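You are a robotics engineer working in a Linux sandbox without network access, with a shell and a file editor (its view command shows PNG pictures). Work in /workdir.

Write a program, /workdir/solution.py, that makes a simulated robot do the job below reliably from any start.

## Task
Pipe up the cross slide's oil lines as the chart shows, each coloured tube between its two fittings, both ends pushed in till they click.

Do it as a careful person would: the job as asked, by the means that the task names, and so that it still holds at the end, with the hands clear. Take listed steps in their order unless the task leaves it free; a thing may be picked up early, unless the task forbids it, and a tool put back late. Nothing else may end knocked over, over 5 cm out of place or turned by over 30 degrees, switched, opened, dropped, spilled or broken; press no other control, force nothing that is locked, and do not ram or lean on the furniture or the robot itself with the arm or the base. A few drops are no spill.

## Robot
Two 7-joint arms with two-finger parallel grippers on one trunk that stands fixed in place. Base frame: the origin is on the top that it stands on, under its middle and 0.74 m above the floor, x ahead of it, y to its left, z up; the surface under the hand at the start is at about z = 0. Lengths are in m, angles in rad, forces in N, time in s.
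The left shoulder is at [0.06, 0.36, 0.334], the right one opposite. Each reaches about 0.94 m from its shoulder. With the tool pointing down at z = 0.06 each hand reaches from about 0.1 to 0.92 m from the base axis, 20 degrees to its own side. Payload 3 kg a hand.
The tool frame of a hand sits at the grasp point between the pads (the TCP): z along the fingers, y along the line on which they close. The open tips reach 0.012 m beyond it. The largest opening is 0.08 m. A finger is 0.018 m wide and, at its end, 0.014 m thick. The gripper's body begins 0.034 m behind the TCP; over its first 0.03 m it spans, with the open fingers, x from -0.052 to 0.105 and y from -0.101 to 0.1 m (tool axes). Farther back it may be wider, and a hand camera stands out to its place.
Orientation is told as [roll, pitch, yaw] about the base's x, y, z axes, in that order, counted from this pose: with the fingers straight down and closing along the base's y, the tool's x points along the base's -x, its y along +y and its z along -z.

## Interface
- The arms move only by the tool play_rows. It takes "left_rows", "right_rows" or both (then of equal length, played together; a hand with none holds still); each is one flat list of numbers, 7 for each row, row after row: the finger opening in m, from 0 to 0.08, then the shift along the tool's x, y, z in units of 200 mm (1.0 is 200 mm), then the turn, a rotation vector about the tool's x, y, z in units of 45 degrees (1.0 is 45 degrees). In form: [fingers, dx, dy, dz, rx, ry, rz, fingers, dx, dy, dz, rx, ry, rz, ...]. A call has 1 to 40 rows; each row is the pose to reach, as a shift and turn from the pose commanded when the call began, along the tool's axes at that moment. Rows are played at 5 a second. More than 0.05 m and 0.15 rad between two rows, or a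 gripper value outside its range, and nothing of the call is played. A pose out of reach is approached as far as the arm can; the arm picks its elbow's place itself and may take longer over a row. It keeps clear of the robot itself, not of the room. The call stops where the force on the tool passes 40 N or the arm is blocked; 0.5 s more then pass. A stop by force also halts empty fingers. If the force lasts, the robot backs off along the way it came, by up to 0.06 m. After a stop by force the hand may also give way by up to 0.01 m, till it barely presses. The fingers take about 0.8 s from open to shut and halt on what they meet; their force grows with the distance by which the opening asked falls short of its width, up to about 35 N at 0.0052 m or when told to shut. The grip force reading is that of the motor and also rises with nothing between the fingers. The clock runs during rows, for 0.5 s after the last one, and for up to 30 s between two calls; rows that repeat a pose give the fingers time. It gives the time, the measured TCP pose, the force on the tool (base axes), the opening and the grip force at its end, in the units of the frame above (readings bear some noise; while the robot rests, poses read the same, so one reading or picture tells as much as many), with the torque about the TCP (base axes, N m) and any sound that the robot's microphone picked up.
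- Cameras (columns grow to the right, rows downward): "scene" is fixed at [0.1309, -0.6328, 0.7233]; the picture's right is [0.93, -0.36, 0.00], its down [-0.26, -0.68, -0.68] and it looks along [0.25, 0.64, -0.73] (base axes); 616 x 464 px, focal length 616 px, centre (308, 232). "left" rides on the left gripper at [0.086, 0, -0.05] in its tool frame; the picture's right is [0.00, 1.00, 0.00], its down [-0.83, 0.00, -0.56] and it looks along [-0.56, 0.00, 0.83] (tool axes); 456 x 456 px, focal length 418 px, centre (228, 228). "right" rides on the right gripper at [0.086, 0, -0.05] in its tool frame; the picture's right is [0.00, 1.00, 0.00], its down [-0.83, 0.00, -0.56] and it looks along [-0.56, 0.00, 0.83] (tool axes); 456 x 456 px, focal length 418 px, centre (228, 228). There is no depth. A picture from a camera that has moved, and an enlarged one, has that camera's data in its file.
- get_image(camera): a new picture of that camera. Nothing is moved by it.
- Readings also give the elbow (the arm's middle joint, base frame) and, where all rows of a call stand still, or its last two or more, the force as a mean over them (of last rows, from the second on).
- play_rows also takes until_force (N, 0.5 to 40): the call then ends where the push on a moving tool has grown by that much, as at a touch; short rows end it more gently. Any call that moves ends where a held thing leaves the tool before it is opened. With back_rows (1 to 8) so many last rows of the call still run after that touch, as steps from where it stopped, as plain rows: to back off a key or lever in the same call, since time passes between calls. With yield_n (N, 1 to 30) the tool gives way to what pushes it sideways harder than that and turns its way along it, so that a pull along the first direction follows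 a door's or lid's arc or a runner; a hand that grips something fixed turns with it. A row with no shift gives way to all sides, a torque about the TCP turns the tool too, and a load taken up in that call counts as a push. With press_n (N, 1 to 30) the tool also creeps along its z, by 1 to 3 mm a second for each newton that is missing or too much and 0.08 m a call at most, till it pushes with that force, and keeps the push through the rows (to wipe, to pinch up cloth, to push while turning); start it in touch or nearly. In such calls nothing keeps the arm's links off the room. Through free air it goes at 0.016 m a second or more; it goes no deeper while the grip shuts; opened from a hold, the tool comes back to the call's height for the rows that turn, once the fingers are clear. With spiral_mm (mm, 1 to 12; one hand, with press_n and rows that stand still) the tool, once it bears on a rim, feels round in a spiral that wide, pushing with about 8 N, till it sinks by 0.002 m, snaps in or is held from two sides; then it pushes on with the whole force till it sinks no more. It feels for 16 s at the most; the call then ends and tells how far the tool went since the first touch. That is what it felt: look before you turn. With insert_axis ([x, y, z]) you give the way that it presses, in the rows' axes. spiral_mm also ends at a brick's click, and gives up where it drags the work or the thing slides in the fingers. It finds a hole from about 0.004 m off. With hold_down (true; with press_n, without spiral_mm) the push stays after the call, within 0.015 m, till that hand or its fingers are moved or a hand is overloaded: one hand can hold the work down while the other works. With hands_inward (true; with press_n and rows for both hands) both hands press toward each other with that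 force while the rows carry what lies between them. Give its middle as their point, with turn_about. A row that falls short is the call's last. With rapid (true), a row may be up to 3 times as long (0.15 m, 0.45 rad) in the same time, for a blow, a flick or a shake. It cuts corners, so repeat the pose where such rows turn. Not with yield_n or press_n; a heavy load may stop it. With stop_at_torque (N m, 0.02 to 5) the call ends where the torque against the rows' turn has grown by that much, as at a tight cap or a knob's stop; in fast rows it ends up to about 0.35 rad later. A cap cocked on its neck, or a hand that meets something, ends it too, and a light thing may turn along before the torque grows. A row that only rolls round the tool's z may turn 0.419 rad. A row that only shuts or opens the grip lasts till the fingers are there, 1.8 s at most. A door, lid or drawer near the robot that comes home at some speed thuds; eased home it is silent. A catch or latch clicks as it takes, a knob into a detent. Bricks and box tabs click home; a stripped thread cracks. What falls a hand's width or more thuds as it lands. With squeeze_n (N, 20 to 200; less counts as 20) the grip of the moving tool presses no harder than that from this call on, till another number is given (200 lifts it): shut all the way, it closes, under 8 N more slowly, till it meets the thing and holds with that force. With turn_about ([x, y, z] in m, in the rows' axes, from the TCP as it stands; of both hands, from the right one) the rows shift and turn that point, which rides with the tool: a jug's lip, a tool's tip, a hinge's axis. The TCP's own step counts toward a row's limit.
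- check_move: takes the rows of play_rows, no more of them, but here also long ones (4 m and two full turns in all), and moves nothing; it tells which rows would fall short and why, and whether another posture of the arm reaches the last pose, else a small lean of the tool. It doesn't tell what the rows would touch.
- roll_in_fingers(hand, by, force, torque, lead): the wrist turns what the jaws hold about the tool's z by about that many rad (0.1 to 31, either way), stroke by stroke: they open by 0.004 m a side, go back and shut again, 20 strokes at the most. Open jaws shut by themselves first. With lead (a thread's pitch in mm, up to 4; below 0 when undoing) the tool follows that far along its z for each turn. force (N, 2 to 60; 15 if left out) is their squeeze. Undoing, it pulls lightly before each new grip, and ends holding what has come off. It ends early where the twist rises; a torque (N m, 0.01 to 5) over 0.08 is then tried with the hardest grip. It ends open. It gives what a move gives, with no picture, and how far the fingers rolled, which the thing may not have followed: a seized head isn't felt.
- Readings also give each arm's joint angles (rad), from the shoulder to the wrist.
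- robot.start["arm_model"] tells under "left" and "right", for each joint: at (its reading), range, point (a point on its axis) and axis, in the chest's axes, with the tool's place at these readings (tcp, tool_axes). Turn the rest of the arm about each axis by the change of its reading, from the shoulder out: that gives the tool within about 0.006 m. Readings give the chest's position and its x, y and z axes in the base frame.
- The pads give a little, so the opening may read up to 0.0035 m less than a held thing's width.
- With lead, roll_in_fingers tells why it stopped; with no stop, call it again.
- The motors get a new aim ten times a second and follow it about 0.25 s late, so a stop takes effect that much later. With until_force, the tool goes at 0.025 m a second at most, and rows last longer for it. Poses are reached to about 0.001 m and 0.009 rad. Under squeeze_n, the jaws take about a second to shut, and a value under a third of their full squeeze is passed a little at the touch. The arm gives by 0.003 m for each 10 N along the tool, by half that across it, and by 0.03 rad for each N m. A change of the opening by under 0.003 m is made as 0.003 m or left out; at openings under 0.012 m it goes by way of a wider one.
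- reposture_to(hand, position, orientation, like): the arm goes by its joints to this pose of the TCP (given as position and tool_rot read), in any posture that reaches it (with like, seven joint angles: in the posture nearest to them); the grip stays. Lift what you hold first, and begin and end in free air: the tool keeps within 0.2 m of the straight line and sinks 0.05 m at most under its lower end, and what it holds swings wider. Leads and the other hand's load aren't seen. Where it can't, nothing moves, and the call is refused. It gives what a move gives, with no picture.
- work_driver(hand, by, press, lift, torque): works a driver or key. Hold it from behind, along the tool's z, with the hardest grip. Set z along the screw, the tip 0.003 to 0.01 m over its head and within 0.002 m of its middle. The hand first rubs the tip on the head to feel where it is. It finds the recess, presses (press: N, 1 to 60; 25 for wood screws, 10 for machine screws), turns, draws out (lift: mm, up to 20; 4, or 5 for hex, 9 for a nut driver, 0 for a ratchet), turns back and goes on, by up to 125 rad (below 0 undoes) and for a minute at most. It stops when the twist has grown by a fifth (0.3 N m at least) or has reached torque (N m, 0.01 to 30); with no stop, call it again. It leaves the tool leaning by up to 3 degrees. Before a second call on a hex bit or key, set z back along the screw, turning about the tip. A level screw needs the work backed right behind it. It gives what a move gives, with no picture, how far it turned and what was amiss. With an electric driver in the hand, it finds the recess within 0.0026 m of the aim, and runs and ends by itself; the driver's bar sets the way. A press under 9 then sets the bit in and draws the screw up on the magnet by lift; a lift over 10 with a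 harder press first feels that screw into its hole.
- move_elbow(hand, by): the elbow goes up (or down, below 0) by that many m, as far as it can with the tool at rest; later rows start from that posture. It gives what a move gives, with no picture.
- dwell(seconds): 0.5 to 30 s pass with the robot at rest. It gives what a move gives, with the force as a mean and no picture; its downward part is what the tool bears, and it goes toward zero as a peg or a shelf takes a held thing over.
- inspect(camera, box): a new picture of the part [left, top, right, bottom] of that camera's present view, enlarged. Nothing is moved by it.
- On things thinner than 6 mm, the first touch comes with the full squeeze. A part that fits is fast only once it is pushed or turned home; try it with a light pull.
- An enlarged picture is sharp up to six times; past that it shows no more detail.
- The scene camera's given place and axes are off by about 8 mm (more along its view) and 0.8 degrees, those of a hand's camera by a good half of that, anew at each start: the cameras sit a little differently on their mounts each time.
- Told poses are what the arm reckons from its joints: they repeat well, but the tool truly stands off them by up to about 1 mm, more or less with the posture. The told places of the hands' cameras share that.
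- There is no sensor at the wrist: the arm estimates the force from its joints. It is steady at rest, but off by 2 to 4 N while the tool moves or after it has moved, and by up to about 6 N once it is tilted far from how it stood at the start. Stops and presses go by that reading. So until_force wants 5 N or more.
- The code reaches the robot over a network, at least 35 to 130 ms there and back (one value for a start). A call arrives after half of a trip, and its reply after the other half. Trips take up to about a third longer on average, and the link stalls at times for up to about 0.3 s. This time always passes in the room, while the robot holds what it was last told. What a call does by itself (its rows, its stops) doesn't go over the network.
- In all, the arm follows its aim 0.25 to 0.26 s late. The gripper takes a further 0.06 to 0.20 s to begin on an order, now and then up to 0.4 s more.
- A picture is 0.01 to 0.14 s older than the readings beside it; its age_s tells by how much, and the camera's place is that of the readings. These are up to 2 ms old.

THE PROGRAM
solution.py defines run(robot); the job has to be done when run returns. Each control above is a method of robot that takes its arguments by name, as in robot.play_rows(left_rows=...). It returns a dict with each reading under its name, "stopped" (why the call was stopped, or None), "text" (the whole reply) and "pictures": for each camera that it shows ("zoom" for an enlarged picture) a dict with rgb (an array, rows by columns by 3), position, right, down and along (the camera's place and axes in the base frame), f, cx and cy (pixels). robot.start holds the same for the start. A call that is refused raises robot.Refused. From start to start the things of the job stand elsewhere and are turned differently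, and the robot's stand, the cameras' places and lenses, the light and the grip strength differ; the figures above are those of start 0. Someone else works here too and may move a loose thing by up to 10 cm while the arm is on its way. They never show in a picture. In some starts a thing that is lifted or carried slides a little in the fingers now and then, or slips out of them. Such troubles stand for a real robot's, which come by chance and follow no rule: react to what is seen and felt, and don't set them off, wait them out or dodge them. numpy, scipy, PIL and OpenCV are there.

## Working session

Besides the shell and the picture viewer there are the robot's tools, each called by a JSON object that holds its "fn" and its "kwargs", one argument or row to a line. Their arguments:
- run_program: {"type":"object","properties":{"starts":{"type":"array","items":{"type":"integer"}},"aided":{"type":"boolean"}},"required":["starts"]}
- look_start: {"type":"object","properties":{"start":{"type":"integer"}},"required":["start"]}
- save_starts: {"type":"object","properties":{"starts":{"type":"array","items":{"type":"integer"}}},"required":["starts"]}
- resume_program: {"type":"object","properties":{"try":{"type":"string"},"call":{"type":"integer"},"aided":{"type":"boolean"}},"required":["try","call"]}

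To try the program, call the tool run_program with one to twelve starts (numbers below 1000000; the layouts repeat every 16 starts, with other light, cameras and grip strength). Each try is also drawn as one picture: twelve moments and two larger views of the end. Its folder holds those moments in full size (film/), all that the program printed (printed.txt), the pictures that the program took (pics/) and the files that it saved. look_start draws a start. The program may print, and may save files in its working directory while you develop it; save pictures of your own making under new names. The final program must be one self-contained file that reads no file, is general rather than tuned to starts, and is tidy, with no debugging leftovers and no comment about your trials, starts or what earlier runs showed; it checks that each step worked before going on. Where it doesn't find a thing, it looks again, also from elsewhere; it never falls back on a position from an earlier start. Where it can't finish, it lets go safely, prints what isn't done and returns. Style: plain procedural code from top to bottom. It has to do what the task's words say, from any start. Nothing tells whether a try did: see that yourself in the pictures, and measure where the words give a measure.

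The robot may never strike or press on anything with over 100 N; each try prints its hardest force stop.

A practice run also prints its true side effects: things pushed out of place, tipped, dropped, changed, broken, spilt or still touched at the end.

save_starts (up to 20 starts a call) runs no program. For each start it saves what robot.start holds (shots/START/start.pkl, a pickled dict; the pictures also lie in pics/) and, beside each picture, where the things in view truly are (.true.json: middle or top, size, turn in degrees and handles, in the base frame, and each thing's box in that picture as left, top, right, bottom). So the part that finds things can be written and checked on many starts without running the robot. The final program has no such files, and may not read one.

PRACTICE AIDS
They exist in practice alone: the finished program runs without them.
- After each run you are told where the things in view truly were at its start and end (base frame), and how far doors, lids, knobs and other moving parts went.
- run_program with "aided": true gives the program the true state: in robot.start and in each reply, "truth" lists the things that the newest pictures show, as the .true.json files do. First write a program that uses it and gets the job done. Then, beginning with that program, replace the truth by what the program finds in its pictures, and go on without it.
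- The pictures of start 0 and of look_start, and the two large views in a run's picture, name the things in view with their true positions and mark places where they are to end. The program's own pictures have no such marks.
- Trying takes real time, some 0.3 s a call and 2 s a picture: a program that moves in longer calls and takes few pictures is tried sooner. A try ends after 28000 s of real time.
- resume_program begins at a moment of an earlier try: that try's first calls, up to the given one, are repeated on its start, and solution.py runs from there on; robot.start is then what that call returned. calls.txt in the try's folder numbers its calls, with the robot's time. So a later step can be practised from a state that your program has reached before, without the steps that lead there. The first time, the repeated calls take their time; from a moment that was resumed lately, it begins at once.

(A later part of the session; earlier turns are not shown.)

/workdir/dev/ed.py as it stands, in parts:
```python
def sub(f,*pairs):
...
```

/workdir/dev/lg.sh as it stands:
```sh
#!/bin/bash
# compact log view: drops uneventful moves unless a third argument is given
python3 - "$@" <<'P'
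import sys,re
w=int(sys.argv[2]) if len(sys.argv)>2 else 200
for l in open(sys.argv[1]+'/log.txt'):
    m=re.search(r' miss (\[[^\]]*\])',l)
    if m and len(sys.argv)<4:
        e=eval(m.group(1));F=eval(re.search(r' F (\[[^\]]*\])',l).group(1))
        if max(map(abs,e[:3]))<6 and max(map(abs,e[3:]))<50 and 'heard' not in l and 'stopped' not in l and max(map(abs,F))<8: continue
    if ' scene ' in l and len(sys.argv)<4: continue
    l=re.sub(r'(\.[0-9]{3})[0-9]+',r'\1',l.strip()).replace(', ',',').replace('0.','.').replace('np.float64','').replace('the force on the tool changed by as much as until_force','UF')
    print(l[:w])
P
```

```bash
cd /workdir/dev; ./lg.sh ../runs/032_start65 250 all | sed -n '/===== orange STOP/,/CHECK/p' | cut -c1-260 | tail -22; echo; ./lg.sh ../runs/032_start91 250 all | sed -n '/===== red IN/,/CHECK/p' | cut -c1-260 | sed -n '18,40p'
```

```text
[353 752] left to [.37,.007,.228,.0,.0] miss [0,0,0,-3,-6,-3] q [.32,-.17,.43,2.64,1.66,.65,-.67] F [.0,-.8,-.8] w .039
[355 753] left fingers .0 .011 29.1 [-.6,-.9,1.1]
[356 755] right fingers .026 .026 .0 [.6,-2.6,-.6]
[357 756] right to [.37,-.097,.249,1.570,-.820] miss [0,-1,0,-2,1,-3] q [.3,-.39,.23,2.8,1.37,.78,-2.11] F [-.6,-1.8,-.4] w .026
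[358 761] right to [.4,-.58,.38,.0,.598] miss [3,0,1,2,1,0] q [-.91,-.13,.45,2.05,-.21,1.74,-.46] F [.7,.3,.2] w .08
[359 763] right repostured [-.18,-.13,-.24,2.06,-.27,1.75,-.4] [.4,-.58,.38,.006,.597,-.003] None
[360 766] left to [.430,-.088,.18,.0,.0] miss [0,0,0,-3,1,0] q [.56,.32,.33,2.09,-.14,.76,.98] F [-2.9,-.3,.6] w .011
[361 768] left to [.430,-.088,.087,.0,.0] miss [0,0,0,3,3,0] q [.6,.5,.27,2.09,-.23,.58,1.04] F [-1.3,.0,.8] w .011
[363 770] left to [.430,-.088,.076,.0,.0] miss [1,-1,2,3,-3,0] q [.61,.52,.26,2.09,-.25,.56,1.05] F [1.0,-.7,3.2] w .011
[364 773] PRESS STOP -1.6 ['the left : [.000,.000,-.007]','heard: snap'] [.8,-.3,-.2] .011
[365 774] left fingers .026 .026 .0 [.4,-.2,2.2]
[366 776] left to [.431,-.089,.089,.0,-.004] miss [0,0,-1,0,0,0] q [.61,.5,.26,2.09,-.24,.58,1.04] F [.1,-.5,-1.2] w .026
[367 777] left fingers .07 .07 .0 [.2,-.9,-.9]
[368 780] left to [.431,-.089,.149,.0,-.004] miss [0,0,0,0,0,0] q [.58,.37,.3,2.09,-.18,.7,1.0] F [-.5,.5,-1.5] w .069
[369 781] left to [.431,-.089,.229,.0,-.004] miss [0,-1,1,0,0,0] q [.56,.23,.33,2.06,-.1,.87,.95] F [.8,-1.3,-1.0] w .07  ['heard: pop,thud']
[370 781] scene seated [] [.431,-.089,.230,.0]
[371 784] left to [.310,.157,.262,-.9,-.2] miss [0,0,-1,1,-1,0] q [.64,-.76,.04,3.0,.11,.71,-.31] F [-1.9,.5,2.8] w .08
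[381 787] left to [.271,.086,.283,-.3,-.05] miss [0,0,0,0,-1,-2] q [.57,-.64,.36,2.79,.23,.93,.44] F [.9,.4,1.2] w .08
[391 791] left to [.4,.58,.38,.0,.598] miss [0,0,1,0,-1,-3] q [.07,-.14,-.48,2.05,-.28,1.77,-.37] F [.3,-.7,-.7] w .08
[392 795] right to [.271,.013,.283,.3,-.05] miss [1,1,0,0,1,0] q [.35,-.4,.7,2.54,.29,.9,.54] F [.8,-1.2,-.3] w .08
[402 797] right to [.291,-.072,.262,.9,-.2] miss [-1,0,1,-3,-1,0] q [.56,-.6,.39,2.86,.35,.67,-.25] F [.3,-.7,-.5] w .08
[411 797] CHECK 5:.46/.5 SCREW:.07/1.0 1:.50/-.5 WAY:.39/-.5 OUT:.52/.0 IN:.37/.0 4:.48/.0 STOP:.50/.0

[344 731] left to [.477,.271,.254,-1.570,-.820] miss [0,1,0,-3,2,2] q [-1.78,1.19,1.66,2.61,-.51,.8,-1.19] F [-1.9,-3.6,-.3] w .026
[345 736] left to [.4,.58,.38,.0,.598] miss [0,0,-1,0,-5,-6] q [-2.4,.28,2.06,2.05,-.39,1.82,-.24] F [-.7,-2.4,-.3] w .079
[346 740] left repostured [-.23,-.12,-.2,2.06,-.26,1.75,-.39] [.400,.579,.380,.006,.597,.004] None
[347 743] right to [.319,.149,.166,.0,.0] miss [0,-1,1,4,-2,1] q [1.02,.3,.08,2.14,-.04,.7,1.12] F [1.2,-1.6,1.1] w .012
[348 745] right to [.319,.149,.073,.0,.0] miss [-1,0,0,-5,7,-2] q [1.03,.5,.07,2.13,-.06,.52,1.14] F [1.3,-2.8,-1.0] w .012
[350 747] right to [.319,.149,.062,.0,.0] miss [0,0,1,5,0,2] q [1.03,.52,.07,2.13,-.07,.5,1.14] F [.7,-4.0,1.6] w .012
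[351 751] PRESS IN -2.8 ['the right : [.0,.000,-.007]','heard: snap'] [-.4,.4,-.7] .012
[352 753] right fingers .026 .025 .0 [1.7,-3.2,-1.4]
[353 754] right to [.318,.150,.075,.005,.0] miss [0,-1,0,0,0,0] q [1.03,.49,.07,2.13,-.06,.52,1.14] F [-.5,-1.4,-1.4] w .025
[354 756] right fingers .04 .039 .1 [-.2,-.9,-1.2]
[355 758] right to [.318,.150,.135,.005,.0] miss [0,1,1,0,0,2] q [1.02,.36,.08,2.14,-.05,.64,1.13] F [-1.5,-.3,-1.8] w .04  ['heard: pop']
[356 760] right to [.318,.150,.215,.005,.0] miss [0,0,0,0,0,2] q [1.0,.22,.1,2.11,-.03,.82,1.12] F [.5,-3.8,-.8] w .04
[357 760] scene seated [] [.319,.150,.215,.005]
[358 763] right to [.292,-.072,.262,.9,-.2] miss [0,0,1,0,-1,-2] q [1.0,-.56,-.12,2.87,-.11,.64,.07] F [-.5,-1.7,-1.1] w .079
[368 766] right to [.271,.013,.283,.3,-.05] miss [0,1,0,2,-1,0] q [.94,-.31,.12,2.55,.0,.87,.76] F [.7,-2.1,-.2] w .079
[378 771] right to [.4,-.58,.38,.0,.598] miss [-1,0,2,0,4,-4] q [.52,-.2,-.89,2.05,-.35,1.8,-.3] F [-.5,-2.1,-.2] w .079
[379 773] right repostured [-.17,-.13,-.26,2.06,-.27,1.76,-.39] [.400,-.580,.380,-.000,.597,-.001] None
[380 777] left to [.271,.086,.283,-.3,-.05] miss [0,0,0,0,1,0] q [.37,-.7,.56,2.78,.39,.98,.31] F [-.3,.0,-.9] w .079
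[390 780] left to [.310,.157,.262,-.9,-.2] miss [-1,0,1,0,-5,3] q [.48,-.78,.23,2.99,.31,.74,-.45] F [-1.0,.1,.3] w .079
[399 780] CHECK 1:.54/.0 WAY:.54/-.5 4:.49/.0 STOP:.44/.0 5:.47/.0 SCREW:.52/.0 OUT:.48/.0 IN:.09/5.0
[399 780] ===== red IN
[400 788] left to [.510,.427,.360,.0,.598] miss [1,0,-1,-2,4,3] q [-.14,.09,.03,1.85,-.07,1.8,-.11] F [-1.5,-1.8,1.4] w .079
[401 788] see red plug_score []
```

```bash
cd /workdir/dev; cat build.sh; cat ed.py; cat > strip.py <<'E'
import re, ast, sys
lines = [l for l in open('/workdir/dev/s2.py').read().split('\n') if not l.rstrip().endswith('#DBG')]
text = '\n'.join(lines)
text = re.sub(r'\n{4,}', '\n\n\n', text)
open('/workdir/dev/final.py', 'w').write(text)
tree = ast.parse(text)
names = [n.id for n in ast.walk(tree) if isinstance(n, ast.Name) and isinstance(n.ctx, ast.Load)]
defs = [n.name for n in ast.walk(tree) if isinstance(n, ast.FunctionDef)]
stores = {n.id for n in ast.walk(tree) if isinstance(n, ast.Name) and isinstance(n.ctx, ast.Store)}
imports = [a.asname or a.name for n in ast.walk(tree) if isinstance(n, (ast.Import, ast.ImportFrom)) for a in n.names]
print('unused', [d for d in [*defs, *stores, *imports] if d not in names])
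import builtins
args = {a.arg for n in ast.walk(tree) if isinstance(n, ast.arguments) for a in [*n.args, *n.kwonlyargs, n.vararg, n.kwarg] if a}
exc = {n.name for n in ast.walk(tree) if isinstance(n, ast.ExceptHandler)}
print('undefined', {n for n in names if n not in {*defs, *stores, *imports, *args, *exc} and not hasattr(builtins, n)})
for f in ast.walk(tree):
    if isinstance(f, ast.FunctionDef):
        loads = {n.id for n in ast.walk(f) if isinstance(n, ast.Name) and isinstance(n.ctx, ast.Load)}
        un = [a.arg for a in f.args.args if a.arg not in loads] + [n.id for n in ast.walk(f) if isinstance(n, ast.Name) and isinstance(n.ctx, ast.Store) and n.id not in loads and n.id != '_']
        if un: print('in', f.name, un)
L = text.split('\n')
print(len(L), 'lines;', sum(len(l) > 120 for l in L), 'over 120;', sum(len(l) > 130 for l in L), 'over 130; max', max(map(len, L)))
E
python3 strip.py; awk 'length>120 {print NR": "length}' final.py | wc -l
```

```text
#!/bin/bash
cd /workdir/dev; cat src.py part2.py chart.py part3.py ${1:-e0.py} > ../solution.py; cp ../solution.py s2.py; python -c "import s2"
def sub(f,*pairs):
    s=open(f).read()
    for a,b in zip(pairs[::2],pairs[1::2]):
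        if isinstance(a,tuple):
            i=s.index(a[0]);j=s.index(a[1],i+1) if a[1] else len(s);s=s[:i]+b+s[j:]
        else:
            assert s.count(a)==1,(s.count(a),a);s=s.replace(a,b)
    open(f,'w').write(s)
unused ['run', '_']
undefined set()
1245 lines; 37 over 120; 9 over 130; max 140
37
```

```bash
cd /workdir/dev; awk 'length>120 {print NR": "$0}' final.py; sed -n 1,45p final.py
```

```text
213:             note(cell.robot.reposture_to(hand=hand, position=home[:3].tolist(), orientation=[0.0, PLUMB, 0.0], like=PARKED_JOINTS))
327:         return np.r_[np.concatenate(gaps).ravel(), unknown[2] / 0.0002, unknown[4:] / np.tile([0.004] * 3 + [0.008] * 3, 2)]
359:     np.stack(np.meshgrid(*(np.linspace(a, b, int((b - a) / 0.01) + 2) for a, b in ((x0, x1), (-y, y), (z0, z1)))), -1).reshape(-1, 3)
369: ROBOT_SOLIDS = ((0.0, 0.0, 0.0, 0.0, 0.06, 0.6), (0.06, 0.36, 0.0, 0.0, 0.096, 0.4), (0.06, -0.36, 0.0, 0.0, 0.096, 0.4))
389:     fittings = [(x, y, 0, 0, 0.009, z + 0.03 * (name in cell.seated)) for name, (x, y, z) in FITTINGS.items() if name != but]
392:     return min(solid_distance(local, [*RIG_SOLIDS, *fittings]).min(), solid_distance(points, ROBOT_SOLIDS).min(), to_chart.min())
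419:     maps = {name: vivid * ramp(hue, low - 3, low + 1) * ramp(hue, high + 3, high - 1) for name, (low, high) in HUES.items()}
438:     flanks = [stands_out(colour, 0, 11, 6.7, ramp(sign * side, 2.5, 3.5), ramp(sign * side, 2.5, 3.5)) for sign in (1, -1)]
440:     cone = stands_out('brass', -15, 4, 7.75 + along / 4, 1, free * (ramp(np.abs(side), 2, 3) if colour == 'yellow' else 1))
448:     core, flanks = ramp(np.abs(side), 1.8 + soft, 1.8 - soft), [ramp(np.abs(side - middle), 2, 1) for middle in (-5.5, 5.5)]
449:     score = np.sqrt(np.min([contrast(maps[colour], half * core, half * flank) for half in halves for flank in flanks], 0))
469:     scores = np.array([score(maps, colour, stencil @ ahead(yaw), stencil @ ahead(yaw + np.pi / 2), 500 * step) for yaw in yaws])
477:             colour=colour, point=grid[i, j], yaw=yaws[scores[:, i, j].argmax()], score=float(best[i, j]), is_plug=score is plug_score,
626:     plugs = sorted((plug for picture in pictures for colour in COLOURS for plug in on_bench(picture, colour)), key=lambda plug: plug.score)
651:     views = [eased(hand, view_pose(point, height, 0.0, tilt)) for tilt in (PLUMB, 0.3, 0.0) for height in (0.24, 0.30, 0.36, 0.42)]
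674:     return tuple(Grasp(forward, tilt, flip + skew, opening + 0.018 * abs(skew), cost + 0.5 * tilt + 0.15 * flip + 0.7 * abs(skew))
687:     """The place of the hexagon's front in the hand that has taken it over; a leaning hand keeps farther from the giver."""
743:                 options.append((grasp_cost(find, hand, grasp, failures) + 50 * max(0.015 - margin, 0), find, hand, grasp))
774:     if not travel(hand, pose_at((*here[:2], height), here[3]), eased(hand, pose_at((*over[:2], height), pose[3])), speed=0.18):
798:         return pose_at(spot.point + (0, 0, 0.008), wrist_yaw(hand, spot.point, spot.yaw + np.pi), -0.45, front_in_taker())
819:         spot = SimpleNamespace(point=np.r_[origin[:2], AXIS_HEIGHT] + distance * ahead(way), yaw=way + turn, is_plug=True)
824:         merit = min(clutter.query(lane)[0].min(), 0.05) + room + 5 * min(room, 0) + min(reach, spare) + 3 * min(reach, 0.005)
825:         merit += 5 * min(low_margin(carrier, carrying(spot)), 0.005) - 0.1 * abs(distance - distances[0]) - 0.015 * abs(turn)
826:         merit -= drawback(spot) + 0.06 * sum(np.linalg.norm(spot.point - tried) < 0.07 for tried in cell.tried_spots[fitting])
847:     spot = free_spot(origin, distances, (0.0, -0.6, 0.6), fitting, hand, lambda spot: laying_pose(hand, spot, grasp), 0.0,
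853:     if travel(hand, *upright, eased(hand, raised(pose, 0.04)), speed=0.15) and move(hand, raised(pose, 0.015), speed=0.08):
860:     """With the tube hanging from an upright plug, trail its far end onto the bench; give that place and the hand's yaw."""
900:     near = travel(taker, raised(taking(0.05, 0.16), 0.05), taking(0.05, 0.06)) and move(taker, taking(0.05), taking(), speed=0.07)
979:     if not (travel(hand, over, speed=0.15) and move(hand, seating_pose(fitting, yaw, 0.04), seating_pose(fitting, yaw, 0.007), speed=0.08)):
1001:     grips = grips[:1] + [grip for grip in grips[1:] if hand_clearance(grip, fitting) > 0.003 and low_margin(seat.hand, grip) > 0]
1024:         cell.seated[fitting] = SimpleNamespace(colour=colour, hand=hand, yaw=yaw, lift=0.0, misses=0, pushed_again=False)
1104:     slips, leans = (level_grid((0, 0), half, step, 0.0).reshape(-1, 3) for half, step in ((0.0026, 0.0002), (0.12, 0.024)))
1144:     views = [(x, y, yaw) for x, yaw in ((0.28, 0.0), (0.42, 0.5)) for y in sorted(around, key=lambda y: abs(y - place[1]))]
1148:         plugs = [plug for plug in on_bench(picture, colour) if not anchor or np.linalg.norm(plug.point - fitting_top(anchor)) < 0.36]
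1152:             doubtful += plugs if anchor else plugs + [find for find in on_bench(picture, colour, tube_score) if find.score > 0.6][:12]
1186:         cell.places[colour] = put_down(giver, grasp, find.point, (0.22, 0.18, 0.25) if find.is_plug else (0.28, 0.22, 0.34), fitting)
1242:         undone = f'the lines at {[name for name in FITTINGS if name not in cell.seated]}, since a call was refused: {refusal}'
"""Pipe up the cross slide's oil lines as the chart shows."""
from collections import namedtuple
from contextlib import suppress
from itertools import product
from types import SimpleNamespace

import cv2
import numpy as np
from scipy import ndimage
from scipy.optimize import least_squares, linear_sum_assignment
from scipy.spatial import cKDTree
from scipy.spatial.transform import Rotation

HANDS = ('left', 'right')
SIDE = {'left': 1, 'right': -1}
OTHER = {'left': 'right', 'right': 'left'}

# The hand: its camera in the tool frame, and the tilt at which that looks straight down.
FINGERS_DOWN = np.diag([-1.0, 1.0, -1.0])
CAMERA_PLACE = np.array([0.086, 0.0, -0.05])
CAMERA_AHEAD = np.array([-0.5634, 0.0, 0.8262])
PLUMB = np.arcsin(0.5634)
PARKED_JOINTS = [-0.19, -0.12, -0.24, 2.06, -0.26, 1.76, -0.39]
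PICK_OPENING = 0.026

# The tops of the fittings, from the foot of the manifold's middle.
FITTINGS = {
    'OUT': (0.108, 0.135, 0.040),
    'GIB': (0.112, 0.029, 0.048), 'NUT': (0.112, -0.055, 0.048), 'STOP': (0.112, -0.139, 0.048),
    'WAY': (0.175, -0.013, 0.048), 'SCREW': (0.175, -0.097, 0.048),
    'IN': (0.0, 0.10, 0.034), '1': (0.0, 0.06, 0.034), '2': (0.0, 0.02, 0.034),
    '3': (0.0, -0.02, 0.034), '4': (0.0, -0.06, 0.034), '5': (0.0, -0.10, 0.034),
}

cell = SimpleNamespace()


# ---------------------------------------------------------------- moving
# A pose is [x, y, z, yaw, tilt, roll]. The tilt is about the line on which the fingers close;
# the roll takes that line out of the level.

def axes_of(pose):
    return Rotation.from_euler('ZXY', pose[[3, 5, 4]]).as_matrix() @ FINGERS_DOWN
```

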